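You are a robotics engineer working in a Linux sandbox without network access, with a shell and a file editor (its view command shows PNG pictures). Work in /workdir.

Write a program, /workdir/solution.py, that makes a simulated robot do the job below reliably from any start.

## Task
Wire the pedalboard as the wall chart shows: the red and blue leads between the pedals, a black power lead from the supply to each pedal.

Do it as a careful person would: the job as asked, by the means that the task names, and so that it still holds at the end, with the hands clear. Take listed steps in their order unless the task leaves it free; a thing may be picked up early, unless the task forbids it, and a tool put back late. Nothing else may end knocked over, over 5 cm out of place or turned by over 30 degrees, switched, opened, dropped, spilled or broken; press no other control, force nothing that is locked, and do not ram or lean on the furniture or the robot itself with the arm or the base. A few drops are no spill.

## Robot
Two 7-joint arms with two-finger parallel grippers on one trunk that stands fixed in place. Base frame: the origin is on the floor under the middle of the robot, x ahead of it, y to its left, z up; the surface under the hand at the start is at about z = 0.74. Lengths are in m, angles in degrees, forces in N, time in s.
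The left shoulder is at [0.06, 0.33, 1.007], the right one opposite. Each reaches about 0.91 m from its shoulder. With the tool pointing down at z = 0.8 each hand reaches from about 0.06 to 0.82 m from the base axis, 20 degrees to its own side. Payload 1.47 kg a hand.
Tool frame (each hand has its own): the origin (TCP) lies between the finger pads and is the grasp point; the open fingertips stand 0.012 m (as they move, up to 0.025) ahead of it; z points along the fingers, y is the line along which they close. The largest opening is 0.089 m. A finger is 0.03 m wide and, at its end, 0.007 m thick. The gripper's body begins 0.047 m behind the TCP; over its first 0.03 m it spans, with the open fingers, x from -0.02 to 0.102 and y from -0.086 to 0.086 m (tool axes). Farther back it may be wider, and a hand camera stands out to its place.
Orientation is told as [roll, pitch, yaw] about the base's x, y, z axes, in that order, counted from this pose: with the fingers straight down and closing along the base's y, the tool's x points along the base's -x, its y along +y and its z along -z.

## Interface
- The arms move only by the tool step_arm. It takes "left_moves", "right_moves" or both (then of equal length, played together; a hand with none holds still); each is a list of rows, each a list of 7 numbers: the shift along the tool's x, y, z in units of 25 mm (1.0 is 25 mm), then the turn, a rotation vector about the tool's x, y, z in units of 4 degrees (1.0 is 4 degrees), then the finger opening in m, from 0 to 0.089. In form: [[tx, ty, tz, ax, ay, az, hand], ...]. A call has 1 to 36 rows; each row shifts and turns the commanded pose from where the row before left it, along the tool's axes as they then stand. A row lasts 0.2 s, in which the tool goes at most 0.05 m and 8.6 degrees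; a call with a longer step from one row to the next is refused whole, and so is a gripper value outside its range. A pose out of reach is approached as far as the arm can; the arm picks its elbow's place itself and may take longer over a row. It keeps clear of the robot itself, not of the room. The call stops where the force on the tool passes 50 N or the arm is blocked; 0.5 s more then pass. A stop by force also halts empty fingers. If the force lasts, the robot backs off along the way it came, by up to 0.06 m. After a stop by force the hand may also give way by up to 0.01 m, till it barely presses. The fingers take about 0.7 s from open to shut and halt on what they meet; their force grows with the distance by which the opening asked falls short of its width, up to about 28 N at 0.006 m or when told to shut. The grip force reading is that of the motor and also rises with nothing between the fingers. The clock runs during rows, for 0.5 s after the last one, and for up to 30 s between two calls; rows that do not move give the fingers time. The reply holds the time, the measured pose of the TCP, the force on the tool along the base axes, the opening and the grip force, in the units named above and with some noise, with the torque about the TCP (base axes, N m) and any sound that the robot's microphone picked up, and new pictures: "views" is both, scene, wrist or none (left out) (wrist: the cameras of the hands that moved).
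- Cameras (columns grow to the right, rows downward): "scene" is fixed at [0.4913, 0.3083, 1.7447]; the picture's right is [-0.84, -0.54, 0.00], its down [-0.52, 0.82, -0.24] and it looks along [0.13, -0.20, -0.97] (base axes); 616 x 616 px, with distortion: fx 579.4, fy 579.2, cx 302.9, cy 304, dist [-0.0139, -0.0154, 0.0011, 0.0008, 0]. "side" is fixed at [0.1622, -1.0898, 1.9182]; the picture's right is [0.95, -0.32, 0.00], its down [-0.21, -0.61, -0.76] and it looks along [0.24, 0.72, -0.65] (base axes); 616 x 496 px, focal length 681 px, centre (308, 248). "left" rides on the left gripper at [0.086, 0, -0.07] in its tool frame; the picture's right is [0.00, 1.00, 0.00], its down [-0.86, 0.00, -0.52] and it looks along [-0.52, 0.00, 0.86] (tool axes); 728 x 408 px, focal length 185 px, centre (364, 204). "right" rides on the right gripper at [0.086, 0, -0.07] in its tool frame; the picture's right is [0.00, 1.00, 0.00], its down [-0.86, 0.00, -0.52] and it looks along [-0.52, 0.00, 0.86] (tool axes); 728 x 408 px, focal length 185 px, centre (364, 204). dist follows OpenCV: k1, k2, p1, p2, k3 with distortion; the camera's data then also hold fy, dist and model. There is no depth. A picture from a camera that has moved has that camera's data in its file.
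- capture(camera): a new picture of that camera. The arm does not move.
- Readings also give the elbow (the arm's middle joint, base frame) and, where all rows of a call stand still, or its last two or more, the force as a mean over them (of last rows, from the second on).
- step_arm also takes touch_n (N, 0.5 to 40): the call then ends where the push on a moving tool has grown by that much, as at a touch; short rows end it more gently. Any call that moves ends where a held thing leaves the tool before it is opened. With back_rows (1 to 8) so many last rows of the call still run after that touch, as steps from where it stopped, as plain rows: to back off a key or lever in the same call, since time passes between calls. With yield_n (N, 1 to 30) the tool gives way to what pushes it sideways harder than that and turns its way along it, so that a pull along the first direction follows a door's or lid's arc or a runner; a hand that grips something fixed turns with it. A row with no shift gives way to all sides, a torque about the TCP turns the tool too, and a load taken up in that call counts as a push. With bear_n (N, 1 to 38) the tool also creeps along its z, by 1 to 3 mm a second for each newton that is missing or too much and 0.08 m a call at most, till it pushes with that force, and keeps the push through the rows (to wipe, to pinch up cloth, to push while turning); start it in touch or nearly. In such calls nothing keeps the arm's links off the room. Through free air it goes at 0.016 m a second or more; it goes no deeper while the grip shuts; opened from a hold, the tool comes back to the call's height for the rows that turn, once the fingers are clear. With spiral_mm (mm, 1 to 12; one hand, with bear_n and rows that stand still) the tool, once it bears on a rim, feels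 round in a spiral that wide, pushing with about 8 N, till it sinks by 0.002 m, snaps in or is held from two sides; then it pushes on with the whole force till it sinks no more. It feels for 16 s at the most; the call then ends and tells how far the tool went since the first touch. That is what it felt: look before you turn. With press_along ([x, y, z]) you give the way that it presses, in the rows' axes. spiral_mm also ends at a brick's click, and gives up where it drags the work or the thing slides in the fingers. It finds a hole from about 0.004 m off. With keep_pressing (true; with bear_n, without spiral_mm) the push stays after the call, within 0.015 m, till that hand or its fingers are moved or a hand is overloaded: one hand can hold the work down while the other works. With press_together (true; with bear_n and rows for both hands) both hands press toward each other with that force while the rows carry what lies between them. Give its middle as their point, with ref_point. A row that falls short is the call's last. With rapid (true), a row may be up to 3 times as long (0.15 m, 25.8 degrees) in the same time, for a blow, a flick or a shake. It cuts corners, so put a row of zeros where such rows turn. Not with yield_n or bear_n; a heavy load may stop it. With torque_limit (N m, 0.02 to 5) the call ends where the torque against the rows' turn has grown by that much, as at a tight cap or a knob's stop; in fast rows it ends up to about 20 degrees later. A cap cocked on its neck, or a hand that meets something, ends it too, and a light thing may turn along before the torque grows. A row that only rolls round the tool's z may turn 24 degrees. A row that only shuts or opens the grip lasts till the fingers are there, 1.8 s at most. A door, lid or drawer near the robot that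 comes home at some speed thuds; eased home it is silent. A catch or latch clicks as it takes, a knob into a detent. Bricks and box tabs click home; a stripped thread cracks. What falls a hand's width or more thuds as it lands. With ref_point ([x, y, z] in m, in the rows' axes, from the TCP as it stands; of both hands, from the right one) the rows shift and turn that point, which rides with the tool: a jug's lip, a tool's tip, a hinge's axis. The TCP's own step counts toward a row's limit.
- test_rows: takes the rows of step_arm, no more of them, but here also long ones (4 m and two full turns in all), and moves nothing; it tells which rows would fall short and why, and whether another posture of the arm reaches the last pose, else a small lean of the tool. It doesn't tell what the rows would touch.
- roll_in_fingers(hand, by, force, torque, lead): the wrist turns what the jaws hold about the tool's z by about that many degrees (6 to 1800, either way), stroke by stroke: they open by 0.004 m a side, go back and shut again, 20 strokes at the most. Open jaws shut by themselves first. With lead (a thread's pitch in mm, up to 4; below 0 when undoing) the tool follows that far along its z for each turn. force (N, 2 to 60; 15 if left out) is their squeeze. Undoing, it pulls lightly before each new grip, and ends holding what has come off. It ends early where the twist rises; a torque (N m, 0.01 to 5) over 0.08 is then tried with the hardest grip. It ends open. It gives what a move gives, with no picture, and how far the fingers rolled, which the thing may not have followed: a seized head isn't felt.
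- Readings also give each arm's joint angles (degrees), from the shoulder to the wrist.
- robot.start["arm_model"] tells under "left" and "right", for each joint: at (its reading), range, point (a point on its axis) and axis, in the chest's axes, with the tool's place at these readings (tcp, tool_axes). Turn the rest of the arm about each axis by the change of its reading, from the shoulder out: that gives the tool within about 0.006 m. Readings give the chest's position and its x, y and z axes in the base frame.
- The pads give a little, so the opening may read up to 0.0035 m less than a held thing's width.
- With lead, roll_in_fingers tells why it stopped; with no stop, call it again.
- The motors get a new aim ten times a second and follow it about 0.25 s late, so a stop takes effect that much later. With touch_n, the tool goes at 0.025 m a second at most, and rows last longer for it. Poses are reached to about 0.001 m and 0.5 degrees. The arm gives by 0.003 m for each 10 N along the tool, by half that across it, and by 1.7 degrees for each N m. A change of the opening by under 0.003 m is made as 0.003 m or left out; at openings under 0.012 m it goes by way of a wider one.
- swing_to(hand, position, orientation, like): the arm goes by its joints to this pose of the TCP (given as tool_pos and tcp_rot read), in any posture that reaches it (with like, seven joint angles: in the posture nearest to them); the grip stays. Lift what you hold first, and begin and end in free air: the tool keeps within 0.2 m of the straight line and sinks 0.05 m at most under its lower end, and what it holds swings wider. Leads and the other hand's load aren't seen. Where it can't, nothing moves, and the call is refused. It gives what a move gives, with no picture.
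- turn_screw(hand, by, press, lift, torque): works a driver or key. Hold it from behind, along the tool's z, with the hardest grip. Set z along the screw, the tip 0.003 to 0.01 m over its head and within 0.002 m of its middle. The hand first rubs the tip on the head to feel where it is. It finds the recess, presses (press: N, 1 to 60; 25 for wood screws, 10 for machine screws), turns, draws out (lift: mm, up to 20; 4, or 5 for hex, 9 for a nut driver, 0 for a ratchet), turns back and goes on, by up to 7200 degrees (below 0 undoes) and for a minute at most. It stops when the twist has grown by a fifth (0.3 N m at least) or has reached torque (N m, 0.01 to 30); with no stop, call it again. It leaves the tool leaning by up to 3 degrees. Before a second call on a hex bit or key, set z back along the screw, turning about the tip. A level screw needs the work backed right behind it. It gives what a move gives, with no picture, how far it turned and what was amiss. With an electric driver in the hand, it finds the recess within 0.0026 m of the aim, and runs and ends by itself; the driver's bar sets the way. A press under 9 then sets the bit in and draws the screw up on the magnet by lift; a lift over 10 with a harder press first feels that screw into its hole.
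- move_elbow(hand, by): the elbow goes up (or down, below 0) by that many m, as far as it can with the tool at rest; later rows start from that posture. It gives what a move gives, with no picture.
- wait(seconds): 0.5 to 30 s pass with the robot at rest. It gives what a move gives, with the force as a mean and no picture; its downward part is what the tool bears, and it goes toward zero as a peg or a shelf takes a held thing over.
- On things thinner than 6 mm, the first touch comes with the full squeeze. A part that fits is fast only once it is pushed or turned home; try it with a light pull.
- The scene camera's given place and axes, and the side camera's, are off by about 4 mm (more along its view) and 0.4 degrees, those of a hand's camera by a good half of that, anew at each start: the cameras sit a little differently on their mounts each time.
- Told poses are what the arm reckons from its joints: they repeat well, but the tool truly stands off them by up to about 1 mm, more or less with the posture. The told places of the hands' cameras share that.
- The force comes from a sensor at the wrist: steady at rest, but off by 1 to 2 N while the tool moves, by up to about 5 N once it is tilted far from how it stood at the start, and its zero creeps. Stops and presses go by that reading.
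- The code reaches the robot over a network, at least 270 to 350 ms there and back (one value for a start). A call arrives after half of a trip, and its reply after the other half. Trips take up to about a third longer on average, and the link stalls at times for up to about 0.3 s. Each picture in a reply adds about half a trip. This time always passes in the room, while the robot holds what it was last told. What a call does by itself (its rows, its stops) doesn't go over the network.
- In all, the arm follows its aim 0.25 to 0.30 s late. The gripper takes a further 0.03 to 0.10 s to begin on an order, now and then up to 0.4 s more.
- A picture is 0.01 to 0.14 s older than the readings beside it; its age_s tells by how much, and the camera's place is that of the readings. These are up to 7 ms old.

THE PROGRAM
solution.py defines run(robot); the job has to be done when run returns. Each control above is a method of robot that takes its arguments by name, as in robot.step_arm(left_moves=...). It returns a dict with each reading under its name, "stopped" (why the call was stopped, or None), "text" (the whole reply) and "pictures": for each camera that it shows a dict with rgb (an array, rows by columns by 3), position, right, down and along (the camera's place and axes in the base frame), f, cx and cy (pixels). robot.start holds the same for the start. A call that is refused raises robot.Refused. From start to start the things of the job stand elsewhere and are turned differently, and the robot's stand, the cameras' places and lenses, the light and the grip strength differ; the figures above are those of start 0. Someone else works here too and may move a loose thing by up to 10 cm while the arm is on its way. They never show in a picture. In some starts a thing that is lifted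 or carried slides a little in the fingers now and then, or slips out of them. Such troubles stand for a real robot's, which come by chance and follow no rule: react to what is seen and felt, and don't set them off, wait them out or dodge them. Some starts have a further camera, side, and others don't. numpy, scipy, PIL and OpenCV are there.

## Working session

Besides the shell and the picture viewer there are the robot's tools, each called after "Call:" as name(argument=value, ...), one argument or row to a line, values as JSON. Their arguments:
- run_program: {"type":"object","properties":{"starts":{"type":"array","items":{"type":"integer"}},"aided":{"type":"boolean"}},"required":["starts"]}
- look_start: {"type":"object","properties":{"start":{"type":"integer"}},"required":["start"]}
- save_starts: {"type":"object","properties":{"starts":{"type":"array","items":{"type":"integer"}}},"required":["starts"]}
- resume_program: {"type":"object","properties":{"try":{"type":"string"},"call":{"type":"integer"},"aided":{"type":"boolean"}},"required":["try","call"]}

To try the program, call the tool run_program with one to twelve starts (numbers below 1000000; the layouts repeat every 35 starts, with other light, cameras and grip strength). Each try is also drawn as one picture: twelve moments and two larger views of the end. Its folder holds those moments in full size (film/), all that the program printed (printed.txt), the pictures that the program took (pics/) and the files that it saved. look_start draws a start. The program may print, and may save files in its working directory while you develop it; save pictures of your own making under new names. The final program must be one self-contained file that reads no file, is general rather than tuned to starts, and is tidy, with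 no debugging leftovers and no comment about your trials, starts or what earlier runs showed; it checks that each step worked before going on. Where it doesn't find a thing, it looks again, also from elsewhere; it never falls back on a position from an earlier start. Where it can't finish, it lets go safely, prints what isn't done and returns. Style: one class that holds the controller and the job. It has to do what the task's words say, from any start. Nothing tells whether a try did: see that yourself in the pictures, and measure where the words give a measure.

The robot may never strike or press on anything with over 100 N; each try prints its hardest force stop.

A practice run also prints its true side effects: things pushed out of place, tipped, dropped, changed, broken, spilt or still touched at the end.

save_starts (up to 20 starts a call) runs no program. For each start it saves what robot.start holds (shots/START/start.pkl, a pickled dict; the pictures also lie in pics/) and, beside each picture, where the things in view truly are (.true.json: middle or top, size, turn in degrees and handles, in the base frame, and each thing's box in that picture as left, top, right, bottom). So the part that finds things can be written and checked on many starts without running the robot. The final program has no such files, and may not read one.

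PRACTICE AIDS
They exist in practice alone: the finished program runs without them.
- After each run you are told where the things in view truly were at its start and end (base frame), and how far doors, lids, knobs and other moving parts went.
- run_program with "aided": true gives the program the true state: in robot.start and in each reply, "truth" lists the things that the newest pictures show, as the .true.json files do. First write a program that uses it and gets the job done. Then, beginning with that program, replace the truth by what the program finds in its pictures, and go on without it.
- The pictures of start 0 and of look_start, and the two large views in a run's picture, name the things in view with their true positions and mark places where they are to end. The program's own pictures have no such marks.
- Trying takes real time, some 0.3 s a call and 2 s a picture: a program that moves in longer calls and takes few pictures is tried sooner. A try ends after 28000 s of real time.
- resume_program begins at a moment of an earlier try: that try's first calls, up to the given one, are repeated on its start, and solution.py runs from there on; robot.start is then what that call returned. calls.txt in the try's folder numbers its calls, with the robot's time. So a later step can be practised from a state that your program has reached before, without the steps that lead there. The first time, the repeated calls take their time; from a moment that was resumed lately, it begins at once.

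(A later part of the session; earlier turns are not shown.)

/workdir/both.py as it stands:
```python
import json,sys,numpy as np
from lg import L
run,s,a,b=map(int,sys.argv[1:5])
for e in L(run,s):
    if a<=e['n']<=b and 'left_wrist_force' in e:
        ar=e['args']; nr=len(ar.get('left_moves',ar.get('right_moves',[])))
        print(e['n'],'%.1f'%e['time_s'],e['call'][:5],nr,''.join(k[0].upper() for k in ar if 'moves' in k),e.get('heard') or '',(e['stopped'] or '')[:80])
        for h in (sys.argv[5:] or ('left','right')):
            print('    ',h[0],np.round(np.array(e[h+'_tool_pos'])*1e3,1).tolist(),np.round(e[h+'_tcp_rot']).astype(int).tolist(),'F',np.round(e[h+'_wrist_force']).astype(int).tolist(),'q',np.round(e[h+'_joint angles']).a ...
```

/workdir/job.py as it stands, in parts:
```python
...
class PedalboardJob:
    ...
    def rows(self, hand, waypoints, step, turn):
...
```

Call:
run_program(
  starts=[175,176,177,214,215,216,182,183,219,221],
)

```text
start 175: the program ran to its end; ended at 882 s after 365 calls; force stops 0; side effects: none; picture: runs/031_start175/film.png
truly, at the start (base frame, m): red patch lead middle [0.576, 0.281, 0.744]; red patch plug middle [0.593, 0.387, 0.747], turned -11.0 degrees; red patch plug middle [0.56, 0.174, 0.747], turned -14.0 degrees; blue patch lead middle [0.627, -0.052, 0.744]; blue patch plug middle [0.627, 0.056, 0.747], turned -2.0 degrees; blue patch plug middle [0.626, -0.16, 0.747], turned -6.0 degrees; power lead middle [0.536, 0.075, 0.742]; power plug middle [0.524, 0.33, 0.746], turned 2.0 degrees; power plug middle [0.546, -0.181, 0.746], turned -178.0 degrees; power lead middle [0.448, 0.054, 0.742]; power plug middle [0.46, 0.309, 0.746], turned -3.0 degrees; power plug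 middle [0.434, -0.202, 0.746], turned 177.0 degrees; power lead middle [0.397, 0.131, 0.742]; power plug middle [0.392, 0.387, 0.746], turned 1.0 degrees; power plug middle [0.399, -0.124, 0.746], turned -179.0 degrees; pedalboard middle [0.727, 0.088, 0.778], turned -87.0 degrees
truly, at the end (base frame, m): red patch lead middle [0.595, 0.192, 0.777]; red patch plug middle [0.663, 0.177, 0.782], turned 95.0 degrees; red patch plug middle [0.658, 0.229, 0.782], turned 159.0 degrees; blue patch lead middle [0.606, 0.074, 0.777]; blue patch plug middle [0.669, 0.112, 0.782], turned 93.0 degrees; blue patch plug middle [0.674, 0.06, 0.782], turned -87.0 degrees; power lead middle [0.586, 0.057, 0.757]; power plug middle [0.647, 0.261, 0.782], turned -83.0 degrees; power plug middle [0.684, -0.131, 0.782], turned 109.0 degrees; power lead middle [0.548, 0.009, 0.757]; power plug middle [0.658, 0.144, 0.782], turned -80.0 degrees; power plug middle [0.681, -0.097, 0.782], turned -121.0 degrees; power lead middle [0.543, -0.035, 0.759]; power plug middle [0.669, 0.026, 0.781], turned 95.0 degrees; power plug middle [0.677, -0.063, 0.781], turned 96.0 degrees; polishing cloth middle [0.597, -0.315, 0.752], its own corners [[0.548, -0.215, 0.742], [0.492, -0.39, 0.741], [0.696, -0.408, 0.741], [0.689, -0.222, 0.741]], 44% lying open
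Setback: the plug did not snap into supply 3
Setback: the plug did not snap into supply 1
All ten plugs are home.
time 881.5

start 176: the program ran to its end; ended at 709 s after 290 calls; force stops 0; side effects: none; picture: runs/031_start176/film.png
truly, at the start (base frame, m): red patch lead middle [0.564, 0.319, 0.744]; red patch plug middle [0.57, 0.427, 0.747], turned -5.0 degrees; red patch plug middle [0.558, 0.211, 0.747], turned -9.0 degrees; blue patch lead middle [0.569, -0.058, 0.744]; blue patch plug middle [0.569, 0.05, 0.747], turned -2.0 degrees; blue patch plug middle [0.569, -0.166, 0.747], turned -5.0 degrees; power lead middle [0.544, 0.17, 0.742]; power plug middle [0.529, 0.425, 0.746], turned 3.0 degrees; power plug middle [0.555, -0.085, 0.746], turned -177.0 degrees; power lead middle [0.442, 0.1, 0.742]; power plug middle [0.453, 0.355, 0.746], turned -3.0 degrees; power plug middle [0.428, -0.156, 0.746], turned 177.0 degrees; power lead middle [0.383, 0.07, 0.742]; power plug middle [0.374, 0.325, 0.746], turned 2.0 degrees; power plug middle [0.389, -0.186, 0.746], turned -178.0 degrees; pedalboard middle [0.674, 0.151, 0.778], turned -89.0 degrees
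truly, at the end (base frame, m): red patch lead middle [0.54, 0.265, 0.777]; red patch plug middle [0.607, 0.244, 0.782], turned 91.0 degrees; red patch plug middle [0.607, 0.297, 0.782], turned 107.0 degrees; blue patch lead middle [0.543, 0.147, 0.777]; blue patch plug middle [0.609, 0.179, 0.782], turned 79.0 degrees; blue patch plug middle [0.61, 0.126, 0.782], turned -90.0 degrees; power lead middle [0.523, 0.13, 0.757]; power plug middle [0.598, 0.329, 0.782], turned -88.0 degrees; power plug middle [0.604, -0.064, 0.782], turned -99.0 degrees; power lead middle [0.48, 0.082, 0.757]; power plug middle [0.6, 0.212, 0.782], turned -85.0 degrees; power plug middle [0.603, -0.03, 0.781], turned -97.0 degrees; power lead middle [0.473, 0.034, 0.758]; power plug middle [0.602, 0.093, 0.782], turned -69.0 degrees; power plug middle [0.603, 0.004, 0.782], turned 109.0 degrees; polishing cloth middle [0.547, -0.315, 0.752], its own corners [[0.498, -0.215, 0.742], [0.442, -0.39, 0.741], [0.646, -0.408, 0.741], [0.639, -0.222, 0.741]], 44% lying open
All ten plugs are home.
time 709.1

start 177: the program ran to its end; ended at 701 s after 292 calls; force stops 0; side effects: none; picture: runs/031_start177/film.png
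truly, at the start (base frame, m): red patch lead middle [0.497, 0.33, 0.744]; red patch plug middle [0.497, 0.438, 0.747], turned -2.0 degrees; red patch plug middle [0.497, 0.222, 0.747], turned -5.0 degrees; blue patch lead middle [0.477, 0.023, 0.744]; blue patch plug middle [0.463, 0.13, 0.747], turned 5.0 degrees; blue patch plug middle [0.491, -0.084, 0.747], turned 2.0 degrees; power lead middle [0.437, 0.175, 0.742]; power plug middle [0.419, 0.431, 0.746], turned 4.0 degrees; power plug middle [0.452, -0.08, 0.746], turned -176.0 degrees; power lead middle [0.383, 0.203, 0.742]; power plug middle [0.379, 0.459, 0.746], turned 1.0 degrees; power plug middle [0.385, -0.052, 0.746], turned -179.0 degrees; power lead middle [0.32, 0.179, 0.742]; power plug middle [0.311, 0.434, 0.746], turned 2.0 degrees; power plug middle [0.327, -0.077, 0.746], turned -178.0 degrees; pedalboard middle [0.6, 0.177, 0.778], turned -93.0 degrees
truly, at the end (base frame, m): red patch lead middle [0.476, 0.3, 0.777]; red patch plug middle [0.54, 0.275, 0.782], turned 87.0 degrees; red patch plug middle [0.544, 0.328, 0.782], turned 88.0 degrees; blue patch lead middle [0.469, 0.183, 0.777]; blue patch plug middle [0.537, 0.21, 0.782], turned 68.0 degrees; blue patch plug middle [0.533, 0.158, 0.782], turned -94.0 degrees; power lead middle [0.447, 0.167, 0.757]; power plug middle [0.537, 0.361, 0.782], turned -90.0 degrees; power plug middle [0.514, -0.032, 0.782], turned -110.0 degrees; power lead middle [0.402, 0.122, 0.758]; power plug middle [0.53, 0.243, 0.782], turned -92.0 degrees; power plug middle [0.516, 0.002, 0.782], turned -96.0 degrees; power lead middle [0.39, 0.077, 0.758]; power plug middle [0.523, 0.125, 0.782], turned -86.0 degrees; power plug middle [0.518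, 0.036, 0.782], turned 104.0 degrees; pedalboard middle [0.602, 0.177, 0.778], turned -93.0 degrees
All ten plugs are home.
time 701.2

start 214: the program ran to its end; ended at 729 s after 290 calls; force stops 0; side effects: none; picture: runs/031_start214/film.png
truly, at the start (base frame, m): red patch lead middle [0.535, 0.32, 0.744]; red patch plug middle [0.526, 0.428, 0.747], turned 2.0 degrees; red patch plug middle [0.543, 0.212, 0.747], turned -1.0 degrees; blue patch lead middle [0.546, -0.069, 0.744]; blue patch plug middle [0.548, 0.039, 0.747], turned -3.0 degrees; blue patch plug middle [0.544, -0.177, 0.747], turned -7.0 degrees; power lead middle [0.473, 0.169, 0.742]; power plug middle [0.476, 0.424, 0.746], turned -1.0 degrees; power plug middle [0.466, -0.087, 0.746], turned 179.0 degrees; power lead middle [0.498, 0.098, 0.742]; power plug middle [0.505, 0.354, 0.746], turned -2.0 degrees; power plug middle [0.487, -0.157, 0.746], turned 178.0 degrees; power lead middle [0.401, 0.019, 0.742]; power plug middle [0.391, 0.274, 0.746], turned 2.0 degrees; power plug middle [0.408, -0.237, 0.746], turned -178.0 degrees; pedalboard middle [0.672, 0.079, 0.778], turned -93.0 degrees
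truly, at the end (base frame, m): red patch lead middle [0.547, 0.201, 0.777]; red patch plug middle [0.612, 0.177, 0.782], turned 87.0 degrees; red patch plug middle [0.615, 0.229, 0.782], turned 88.0 degrees; blue patch lead middle [0.541, 0.083, 0.777]; blue patch plug middle [0.609, 0.112, 0.782], turned -92.0 degrees; blue patch plug middle [0.606, 0.059, 0.782], turned -93.0 degrees; power lead middle [0.475, 0.024, 0.757]; power plug middle [0.602, 0.145, 0.782], turned -91.0 degrees; power plug middle [0.59, -0.097, 0.782], turned 91.0 degrees; power lead middle [0.519, 0.069, 0.757]; power plug middle [0.608, 0.262, 0.782], turned -87.0 degrees; power plug middle [0.588, -0.131, 0.782], turned 90.0 degrees; power lead middle [0.463, -0.023, 0.758]; power plug middle [0.596, 0.027, 0.782], turned -90.0 degrees; power plug middle [0.592, -0.063, 0.781], turned 114.0 degrees; polishing cloth middle [0.547, -0.315, 0.752], its own corners [[0.498, -0.215, 0.742], [0.442, -0.39, 0.741], [0.646, -0.408, 0.741], [0.639, -0.222, 0.741]], 44% lying open
All ten plugs are home.
time 728.8

start 215: the program ran to its end; ended at 682 s after 290 calls; force stops 0; side effects: none; picture: runs/031_start215/film.png
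truly, at the start (base frame, m): red patch lead middle [0.591, 0.307, 0.744]; red patch plug middle [0.598, 0.414, 0.747], turned -6.0 degrees; red patch plug middle [0.583, 0.199, 0.747], turned -9.0 degrees; blue patch lead middle [0.586, -0.026, 0.744]; blue patch plug middle [0.59, 0.082, 0.747], turned -4.0 degrees; blue patch plug middle [0.583, -0.134, 0.747], turned -7.0 degrees; power lead middle [0.531, 0.117, 0.742]; power plug middle [0.526, 0.373, 0.746], turned 1.0 degrees; power plug middle [0.533, -0.138, 0.746], turned -179.0 degrees; power lead middle [0.494, 0.116, 0.742]; power plug middle [0.492, 0.371, 0.746], turned 0.0 degrees; power plug middle [0.493, -0.14, 0.746], turned -180.0 degrees; power lead middle [0.44, 0.178, 0.742]; power plug middle [0.439, 0.434, 0.746], turned 0.0 degrees; power plug middle [0.438, -0.077, 0.746], turned 180.0 degrees; polishing cloth middle [0.597, -0.315, 0.752], its own corners [[0.548, -0.215, 0.742], [0.492, -0.39, 0.741], [0.696, -0.408, 0.741], [0.689, -0.222, 0.741]], 44% lying open
truly, at the end (base frame, m): red patch lead middle [0.589, 0.287, 0.777]; red patch plug middle [0.656, 0.265, 0.782], turned 90.0 degrees; red patch plug middle [0.656, 0.318, 0.782], turned -96.0 degrees; blue patch lead middle [0.589, 0.168, 0.777]; blue patch plug middle [0.656, 0.2, 0.782], turned -88.0 degrees; blue patch plug middle [0.656, 0.147, 0.782], turned -90.0 degrees; power lead middle [0.567, 0.152, 0.757]; power plug middle [0.647, 0.35, 0.782], turned -87.0 degrees; power plug middle [0.647, -0.043, 0.782], turned -94.0 degrees; power lead middle [0.526, 0.105, 0.757]; power plug middle [0.647, 0.233, 0.782], turned -89.0 degrees; power plug middle [0.647, -0.009, 0.782], turned -95.0 degrees; power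 lead middle [0.517, 0.06, 0.759]; power plug middle [0.647, 0.115, 0.782], turned -93.0 degrees; power plug middle [0.647, 0.025, 0.782], turned -92.0 degrees; polishing cloth middle [0.597, -0.315, 0.752], its own corners [[0.548, -0.215, 0.742], [0.492, -0.39, 0.741], [0.696, -0.408, 0.741], [0.689, -0.222, 0.741]], 44% lying open
All ten plugs are home.
time 682.2

start 216: the program ran to its end; ended at 766 s after 314 calls; force stops 0; side effects: none; picture: runs/031_start216/film.png
truly, at the start (base frame, m): red patch lead middle [0.615, 0.268, 0.744]; red patch plug middle [0.624, 0.376, 0.747], turned -7.0 degrees; red patch plug middle [0.607, 0.16, 0.747], turned -10.0 degrees; blue patch lead middle [0.624, -0.054, 0.744]; blue patch plug middle [0.623, 0.054, 0.747], turned -1.0 degrees; blue patch plug middle [0.626, -0.162, 0.747], turned -4.0 degrees; power lead middle [0.572, 0.057, 0.742]; power plug middle [0.589, 0.312, 0.746], turned -4.0 degrees; power plug middle [0.552, -0.198, 0.746], turned 176.0 degrees; power lead middle [0.532, 0.157, 0.742]; power plug middle [0.537, 0.413, 0.746], turned -1.0 degrees; power plug middle [0.524, -0.098, 0.746], turned 178.0 degrees; power lead middle [0.479, 0.024, 0.742]; power plug middle [0.477, 0.279, 0.746], turned 0.0 degrees; power plug middle [0.478, -0.232, 0.746], turned 180.0 degrees
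truly, at the end (base frame, m): red patch lead middle [0.616, 0.268, 0.777]; red patch plug middle [0.682, 0.242, 0.782], turned 87.0 degrees; red patch plug middle [0.684, 0.295, 0.782], turned -100.0 degrees; blue patch lead middle [0.611, 0.148, 0.777]; blue patch plug middle [0.679, 0.177, 0.782], turned -73.0 degrees; blue patch plug middle [0.677, 0.124, 0.782], turned -92.0 degrees; power lead middle [0.59, 0.133, 0.757]; power plug middle [0.677, 0.328, 0.782], turned -91.0 degrees; power plug middle [0.66, -0.065, 0.782], turned -132.0 degrees; power lead middle [0.546, 0.088, 0.757]; power plug middle [0.672, 0.21, 0.782], turned -90.0 degrees; power plug middle [0.662, -0.032, 0.782], turned -104.0 degrees; power lead middle [0.535, 0.037, 0.759]; power plug middle [0.667, 0.092, 0.782], turned -97.0 degrees; power plug middle [0.663, 0.002, 0.782], turned 84.0 degrees; polishing cloth middle [0.648, -0.315, 0.752], its own corners [[0.598, -0.215, 0.742], [0.542, -0.389, 0.741], [0.746, -0.408, 0.741], [0.739, -0.222, 0.741]], 44% lying open
Setback: the fingers landed on something beside the black plug
Setback: the black plug is no longer there
All ten plugs are home.
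time 766.0

start 182: the program ran to its end; ended at 761 s after 323 calls; force stops 0; side effects: none; picture: runs/031_start182/film.png
truly, at the start (base frame, m): red patch lead middle [0.626, 0.314, 0.744]; red patch plug middle [0.617, 0.422, 0.747], turned 2.0 degrees; red patch plug middle [0.635, 0.206, 0.747], turned -1.0 degrees; blue patch lead middle [0.626, -0.074, 0.744]; blue patch plug middle [0.62, 0.034, 0.747], turned 1.0 degrees; blue patch plug middle [0.632, -0.181, 0.747], turned -2.0 degrees; power lead middle [0.581, 0.077, 0.742]; power plug middle [0.583, 0.332, 0.746], turned -1.0 degrees; power plug middle [0.577, -0.179, 0.746], turned 179.0 degrees; power lead middle [0.496, 0.127, 0.742]; power plug middle [0.534, 0.379, 0.746], turned -9.0 degrees; power plug middle [0.455, -0.126, 0.746], turned 171.0 degrees; power lead middle [0.502, 0.006, 0.743]; power plug middle [0.514, 0.261, 0.746], turned -9.0 degrees; power plug middle [0.487, -0.25, 0.746], turned 177.0 degrees
truly, at the end (base frame, m): red patch lead middle [0.616, 0.232, 0.777]; red patch plug middle [0.683, 0.214, 0.782], turned 93.0 degrees; red patch plug middle [0.681, 0.266, 0.782], turned 93.0 degrees; blue patch lead middle [0.621, 0.115, 0.777]; blue patch plug middle [0.686, 0.149, 0.782], turned -79.0 degrees; blue patch plug middle [0.688, 0.096, 0.782], turned -88.0 degrees; power lead middle [0.599, 0.098, 0.757]; power plug middle [0.671, 0.299, 0.782], turned -87.0 degrees; power plug middle [0.687, -0.094, 0.781], turned -95.0 degrees; power lead middle [0.56, 0.052, 0.757]; power plug middle [0.676, 0.181, 0.782], turned -82.0 degrees; power plug middle [0.686, -0.061, 0.781], turned 127.0 degrees; power lead middle [0.556,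 -0.008, 0.758]; power plug middle [0.681, 0.063, 0.782], turned -88.0 degrees; power plug middle [0.684, -0.027, 0.782], turned -89.0 degrees; polishing cloth middle [0.647, -0.315, 0.752], its own corners [[0.598, -0.215, 0.742], [0.542, -0.39, 0.741], [0.746, -0.408, 0.741], [0.739, -0.222, 0.741]], 44% lying open
Setback: the plug did not snap into tuner OUT
All ten plugs are home.
time 761.1

start 183: the program ran to its end; ended at 855 s after 339 calls; force stops 1, the hardest at 50 N; side effects: none; picture: runs/031_start183/film.png
truly, at the start (base frame, m): red patch lead middle [0.485, 0.321, 0.744]; red patch plug middle [0.475, 0.428, 0.747], turned 3.0 degrees; red patch plug middle [0.496, 0.213, 0.747], turned 0.0 degrees; blue patch lead middle [0.467, -0.032, 0.744]; blue patch plug middle [0.467, 0.076, 0.747], turned -2.0 degrees; blue patch plug middle [0.468, -0.14, 0.747], turned -6.0 degrees; power lead middle [0.479, 0.068, 0.742]; power plug middle [0.443, 0.321, 0.746], turned 8.0 degrees; power plug middle [0.512, -0.185, 0.746], turned -172.0 degrees; power lead middle [0.411, 0.1, 0.742]; power plug middle [0.405, 0.356, 0.746], turned 1.0 degrees; power plug middle [0.414, -0.155, 0.746], turned -179.0 degrees; power lead middle [0.339, 0.105, 0.742]; power plug middle [0.367, 0.359, 0.746], turned -7.0 degrees; power plug middle [0.309, -0.149, 0.746], turned 173.0 degrees; polishing cloth middle [0.498, -0.315, 0.752], its own corners [[0.448, -0.215, 0.742], [0.392, -0.39, 0.741], [0.596, -0.408, 0.741], [0.589, -0.222, 0.741]], 44% lying open
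truly, at the end (base frame, m): red patch lead middle [0.468, 0.249, 0.776]; red patch plug middle [0.534, 0.228, 0.782], turned 91.0 degrees; red patch plug middle [0.533, 0.28, 0.782], turned 93.0 degrees; blue patch lead middle [0.469, 0.13, 0.777]; blue patch plug middle [0.535, 0.162, 0.782], turned -77.0 degrees; blue patch plug middle [0.536, 0.11, 0.782], turned -89.0 degrees; power lead middle [0.449, 0.114, 0.757]; power plug middle [0.53, -0.081, 0.782], turned -120.0 degrees; power lead middle [0.407, 0.065, 0.757]; power plug middle [0.526, 0.195, 0.782], turned -85.0 degrees; power plug middle [0.53, -0.047, 0.782], turned -95.0 degrees; power lead middle [0.398, 0.024, 0.758]; power plug middle [0.528, 0.077, 0.781], turned -83.0 degrees; power plug middle [0.529, -0.013, 0.782], turned 97.0 degrees; polishing cloth middle [0.498, -0.315, 0.752], its own corners [[0.448, -0.215, 0.742], [0.392, -0.39, 0.741], [0.596, -0.408, 0.741], [0.589, -0.222, 0.741]], 44% lying open; pedalboard middle [0.603, 0.134, 0.778], turned -89.0 degrees
Setback: the fingers landed on something beside the black plug
Setback: the plug did not snap into overdrive 9V
All ten plugs are home.
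time 854.6

start 219: the program ran to its end; ended at 729 s after 293 calls; force stops 0; side effects: none; picture: runs/031_start219/film.png
truly, at the start (base frame, m): red patch lead middle [0.608, 0.29, 0.744]; red patch plug middle [0.608, 0.397, 0.747], turned -2.0 degrees; red patch plug middle [0.608, 0.182, 0.747], turned -5.0 degrees; blue patch lead middle [0.589, 0.032, 0.744]; blue patch plug middle [0.572, 0.139, 0.747], turned 6.0 degrees; blue patch plug middle [0.605, -0.075, 0.747], turned 3.0 degrees; power lead middle [0.53, 0.137, 0.742]; power plug middle [0.524, 0.393, 0.746], turned 1.0 degrees; power plug middle [0.533, -0.119, 0.746], turned -179.0 degrees; power lead middle [0.482, 0.125, 0.742]; power plug middle [0.475, 0.381, 0.746], turned 1.0 degrees; power plug middle [0.487, -0.13, 0.746], turned -179.0 degrees; power lead middle [0.442, 0.044, 0.742]; power plug middle [0.414, 0.298, 0.746], turned 6.0 degrees; power plug middle [0.467, -0.211, 0.746], turned -174.0 degrees; polishing cloth middle [0.597, -0.315, 0.752], its own corners [[0.548, -0.215, 0.742], [0.492, -0.39, 0.741], [0.696, -0.408, 0.741], [0.689, -0.222, 0.741]], 44% lying open
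truly, at the end (base frame, m): red patch lead middle [0.598, 0.22, 0.777]; red patch plug middle [0.664, 0.254, 0.782], turned 107.0 degrees; blue patch lead middle [0.604, 0.102, 0.777]; blue patch plug middle [0.669, 0.136, 0.782], turned 83.0 degrees; blue patch plug middle [0.671, 0.084, 0.782], turned -88.0 degrees; power lead middle [0.583, 0.085, 0.757]; power plug middle [0.654, 0.286, 0.782], turned -85.0 degrees; power plug middle [0.671, -0.107, 0.782], turned -103.0 degrees; power lead middle [0.535, -0.003, 0.758]; power plug middle [0.664, 0.051, 0.782], turned -83.0 degrees; power plug middle [0.668, -0.039, 0.782], turned 101.0 degrees; power lead middle [0.543, 0.036, 0.757]; power plug middle [0.659, 0.169, 0.782], turned -83.0 degrees; power plug middle [0.67, -0.073, 0.782], turned -103.0 degrees; polishing cloth middle [0.597, -0.315, 0.752], its own corners [[0.548, -0.215, 0.742], [0.492, -0.39, 0.741], [0.696, -0.408, 0.741], [0.689, -0.222, 0.741]], 44% lying open; pedalboard middle [0.738, 0.11, 0.778], turned -87.0 degrees
All ten plugs are home.
time 728.4

start 221: the program ran to its end; ended at 787 s after 325 calls; force stops 0; side effects: none; picture: runs/031_start221/film.png
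truly, at the start (base frame, m): red patch lead middle [0.562, 0.265, 0.744]; red patch plug middle [0.566, 0.373, 0.747], turned -4.0 degrees; red patch plug middle [0.558, 0.157, 0.747], turned -8.0 degrees; blue patch lead middle [0.582, -0.042, 0.744]; blue patch plug middle [0.582, 0.066, 0.747], turned -2.0 degrees; blue patch plug middle [0.582, -0.15, 0.747], turned -6.0 degrees; power lead middle [0.579, 0.161, 0.742]; power plug middle [0.61, 0.415, 0.746], turned -7.0 degrees; power plug middle [0.545, -0.093, 0.746], turned 173.0 degrees; power lead middle [0.471, 0.048, 0.742]; power plug middle [0.459, 0.304, 0.746], turned 2.0 degrees; power plug middle [0.48, -0.207, 0.746], turned -178.0 degrees; power lead middle [0.393, 0.141, 0.742]; power plug middle [0.393, 0.397, 0.746], turned 0.0 degrees; power plug middle [0.391, -0.115, 0.746], turned 180.0 degrees
truly, at the end (base frame, m): red patch lead middle [0.589, 0.232, 0.777]; red patch plug middle [0.653, 0.203, 0.782], turned 84.0 degrees; red patch plug middle [0.659, 0.256, 0.782], turned 86.0 degrees; blue patch lead middle [0.576, 0.114, 0.778]; blue patch plug middle [0.646, 0.138, 0.782], turned -82.0 degrees; blue patch plug middle [0.64, 0.086, 0.782], turned -96.0 degrees; power lead middle [0.553, 0.102, 0.755]; power plug middle [0.654, 0.289, 0.782], turned -93.0 degrees; power plug middle [0.61, -0.102, 0.781], turned -104.0 degrees; power lead middle [0.506, 0.059, 0.757]; power plug middle [0.641, 0.172, 0.782], turned -92.0 degrees; power plug middle [0.614, -0.069, 0.782], turned -102.0 degrees; power lead middle [0.492, 0.017, 0.759]; power plug middle [0.628, 0.055, 0.782], turned -95.0 degrees; power plug middle [0.618, -0.035, 0.782], turned -99.0 degrees; polishing cloth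 middle [0.598, -0.315, 0.752], its own corners [[0.548, -0.215, 0.742], [0.492, -0.389, 0.741], [0.696, -0.408, 0.741], [0.689, -0.222, 0.741]], 44% lying open
Setback: the black plug is no longer there
All ten plugs are home.
time 787.1
```

```bash
cd /workdir && python scan.py 031 2>&1 | cut -c1-220; ls runs/031_start183 runs/031_start183/film
```

```text
== start175 layout 0 calls 366 t 882 tries 12 pulls 0
   149 t=348 SETBACK the plug did not snap into supply 3
   299 t=718 SETBACK the plug did not snap into supply 1
== start176 layout 1 calls 291 t 709 tries 10 pulls 0
== start177 layout 2 calls 293 t 701 tries 10 pulls 0
== start182 layout 7 calls 324 t 761 tries 11 pulls 0
   40 t=100 SETBACK the plug did not snap into tuner OUT
== start183 layout 8 calls 340 t 855 tries 13 pulls 1
   80 step_arm stopped in row 1 (right hand): the force on the tool passed its limit at 50 N (the readings are from after the
   150 t=361 SETBACK the fingers landed on something beside the black plug
   307 t=769 SETBACK the plug did not snap into overdrive 9V
== start214 layout 4 calls 291 t 729 tries 10 pulls 0
== start215 layout 5 calls 291 t 682 tries 10 pulls 0
== start216 layout 6 calls 315 t 766 tries 13 pulls 1
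   153 t=367 SETBACK the fingers landed on something beside the black plug
   174 t=424 SETBACK the black plug is no longer there
== start219 layout 9 calls 294 t 728 tries 10 pulls 0
== start221 layout 11 calls 326 t 787 tries 13 pulls 0
   263 t=633 SETBACK the black plug is no longer there
runs/031_start183:
calls.txt
film
film.png
log.jsonl
notes.txt
pics
printed.txt
solution.py

runs/031_start183/film:
00_0s.png
01_42s.png
02_71s.png
03_111s.png
04_142s.png
05_204s.png
06_255s.png
07_359s.png
08_447s.png
09_623s.png
10_743s.png
11_855s.png
```

View /workdir/runs/031_start183/film.png

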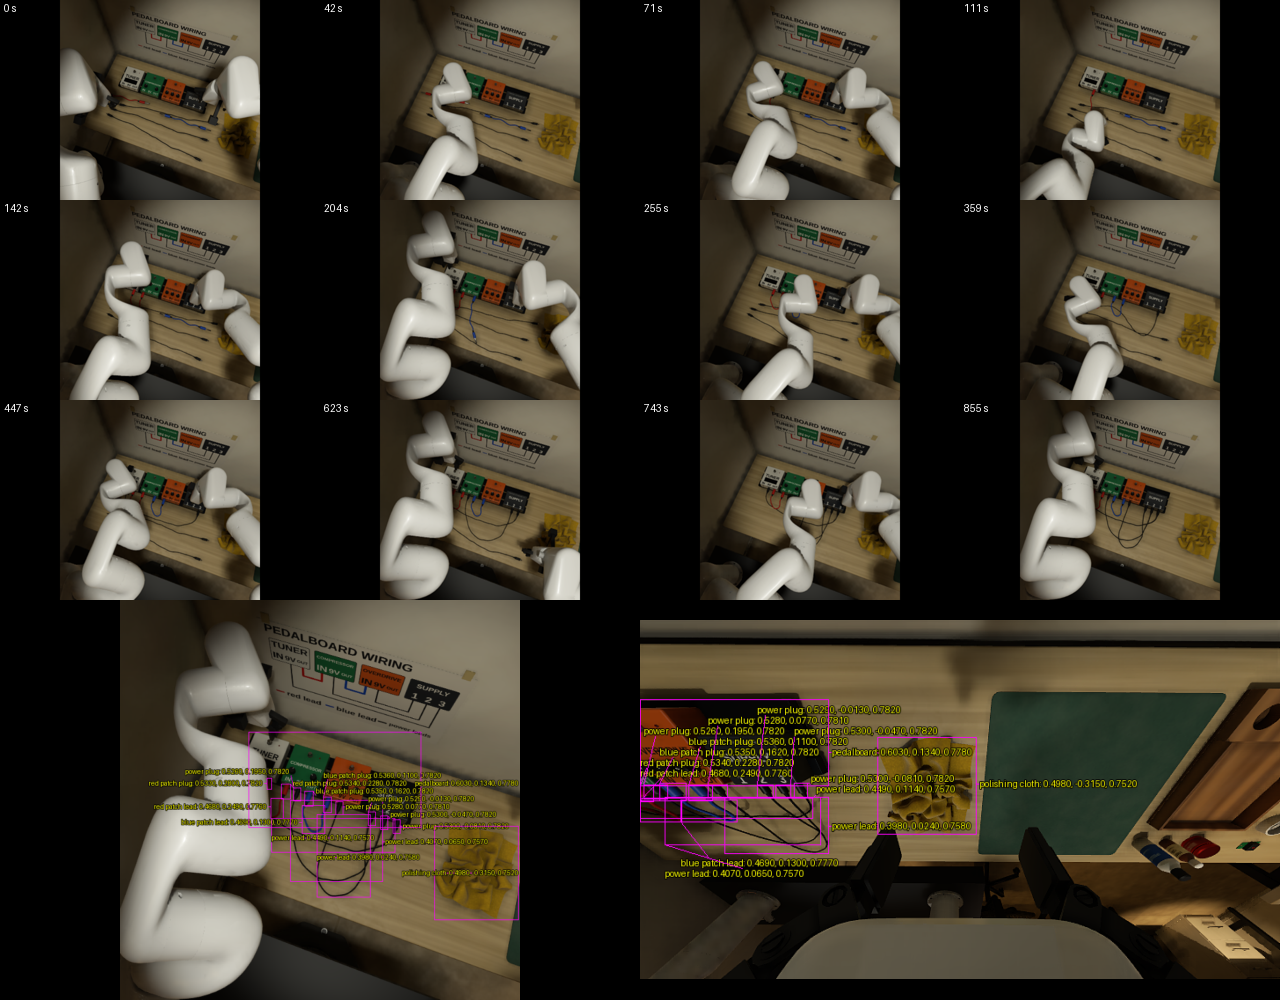

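```bash
cd /workdir && cat top.py | head -30; ls runs/031_start183/pics | tail -8; ls runs/031_start219/pics | tail -8; tail -2 runs/031_start183/notes.txt; tail -2 runs/031_start219/notes.txt; python both.py 031 183 76 84
```

```text
"""top.py RUN START n n ... : top-down colour views (all views of the survey ending at n) and black maps"""
from sv import *
def topview(j,V,x0,x1,y0,y1,res=0.0012,h=0.746):
    xs=np.arange(x1,x0,-res); ys=np.arange(y1,y0,-res)
    pts=np.stack(np.meshgrid(xs,ys,[h],indexing='ij'),-1)[:,:,0]
    best=np.zeros(pts.shape[:2]); out=np.zeros(pts.shape[:2]+(3,),np.float32)
    for v in V:
        px=j.project(v,pts); w=(warp(v['free'],px)>0.99)*unit(v['eye']-pts)[...,2]
        m=w>best; out[m]=warp(v['rgb'],px)[m]; best=np.maximum(best,w)
    return np.ascontiguousarray(gam(out.clip(0,255)))
if __name__=='__main__':
    run,s=int(sys.argv[1]),int(sys.argv[2]); ims=[]
    for a in sys.argv[3:]:
        n=int(a); j,P=state(run,s,n+1)
        if 'right' in P[n][1]['pics'] and 'left' in P[n][1]['pics']: V=views(j,run,s,P,n-1)+views(j,run,s,P,n); j.fit_board(V[:2])
        else: V=views(j,run,s,P,n)
        ims.append(label(topview(j,V,j.board[0]-0.42,j.board[0]+0.03,-0.42,0.5,0.0015),a))
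    save('a',montage(ims,2))
387_left.json
387_left.png
387_right.json
387_right.png
388_left.json
388_left.png
388_right.json
388_right.png
339_left.json
339_left.png
339_right.json
339_right.png
340_left.json
340_left.png
340_right.json
340_right.png
329 t=832 at [ 8.   0.2 -0.6] [-16.6   2.7   3.9] snap 
337 t=849 sockets [604.1 135.7 740.0 0.0 0.0 0.9] 3/0.92 3/0.62 3/0.89 3/0.93 1/0.66 2/0.65 5/0.64 3/0.50 4/0.75 4/0.89 [(126, 0.52, 2.0, 0.0), (127, 0.52, 2.0, 0.0)]
283 t=706 at [ 7.5 -1.4 -0.5] [-17.9   4.1   3.7] snap 
291 t=723 sockets [738.1 112.3 740.0 0.0 0.0 2.7] 3/0.78 6/0.61 5/0.89 4/0.85 4/0.68 3/0.60 3/0.77 4/0.57 3/0.82 6/0.92 [(94, 0.39, 2.0, -2.0), (90, 0.38, 2.0, -2.0)]
76 192.0 step_ 7 R  stopped in row 6 (right hand): the force on the tool changed by as much as was a
     l [505.9, 161.5, 804.0] [0, -1, -180] F [0, 2, 0] q [90, 53, -78, 121, 61, 64, -19]
     r [582.1, -33.0, 828.7] [0, -10, 90] F [0, 0, 1] q [16, 32, 13, 100, 3, 45, 114]
77 193.0 step_ 1 R  
     l [505.9, 161.6, 804.0] [0, -1, -180] F [2, 1, -1] q [90, 53, -78, 121, 61, 64, -19]
     r [581.9, -33.0, 828.6] [-1, -10, 90] F [-3, -4, 17] q [16, 31, 13, 100, 2, 44, 115]
78 194.0 step_ 1 R  
     l [505.9, 161.6, 804.0] [0, -1, -180] F [2, 1, -1] q [90, 53, -78, 121, 61, 64, -19]
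     r [581.9, -32.9, 828.6] [-1, -10, 91] F [-4, -4, 21] q [16, 31, 13, 101, 2, 44, 115]
79 195.1 step_ 1 L  
     l [503.0, 161.6, 804.0] [0, -1, -180] F [3, 0, -2] q [90, 53, -78, 122, 61, 63, -19]
     r [581.9, -32.9, 828.6] [-1, -10, 90] F [-4, -4, 21] q [16, 31, 13, 101, 2, 44, 115]
80 196.4 step_ 1 L snap stopped in row 1 (right hand): the force on the tool passed its limit at 50 N (t
     l [518.1, 161.7, 803.5] [0, -1, -180] F [0, 0, 0] q [87, 53, -76, 118, 60, 64, -19]
     r [582.3, -32.5, 828.7] [-1, -10, 91] F [0, 0, 0] q [16, 31, 13, 100, 2, 44, 115]
81 197.5 step_ 1 L  
     l [517.9, 161.6, 803.3] [0, -1, -180] F [0, 0, -1] q [87, 53, -76, 118, 60, 64, -19]
     r [582.5, -32.7, 828.7] [-1, -10, 90] F [0, -1, 1] q [16, 31, 13, 100, 2, 44, 115]
82 198.8 step_ 1 L  
     l [517.9, 161.6, 803.3] [0, -1, -180] F [0, 0, 0] q [87, 53, -76, 118, 60, 64, -19]
     r [582.5, -32.7, 828.7] [-1, -10, 90] F [0, -1, 1] q [16, 31, 13, 100, 2, 44, 115]
83 200.8 step_ 6 L  
     l [519.2, 161.6, 940.3] [0, 0, -180] F [0, 0, 0] q [94, 46, -93, 112, 48, 77, -13]
     r [582.5, -32.6, 828.7] [-1, -10, 90] F [0, 0, 1] q [16, 31, 13, 100, 2, 44, 115]
84 202.8 step_ 6 R  
     l [519.0, 161.3, 939.4] [0, 0, -180] F [0, 0, 0] q [94, 46, -93, 112, 48, 77, -13]
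     r [538.8, -40.5, 938.9] [0, 0, 90] F [0, 0, 0] q [22, 19, 11, 98, -4, 64, 124]
```

```bash
cd /workdir && cat > last.py <<'EOF'
"""last.py RUN START... : the left and right wrist pictures of the last survey, cropped round the sockets"""
import sys,glob,re,cv2,numpy as np
run=int(sys.argv[1]); rows=[]
for s in sys.argv[2:]:
    fs=sorted(glob.glob(f'runs/{run:03d}_start{s}/pics/*_left.png'),key=lambda f:int(re.findall(r'(\d+)_left',f)[0]))
    l=cv2.imread(fs[-2]); r=cv2.imread(fs[-2].replace('left','right'))
    ims=[cv2.resize(i[40:240,190:540],None,fx=1.8,fy=1.8,interpolation=cv2.INTER_CUBIC) for i in (l,r)]
    im=np.hstack(ims); im=(255*(im/255.)**0.6).astype(np.uint8)
    cv2.putText(im,s,(5,20),0,0.7,(0,255,255),2); rows.append(im)
cv2.imwrite('view/last.png',np.vstack(rows))
EOF
python last.py 31 183 219
```

```text
(no output)
```

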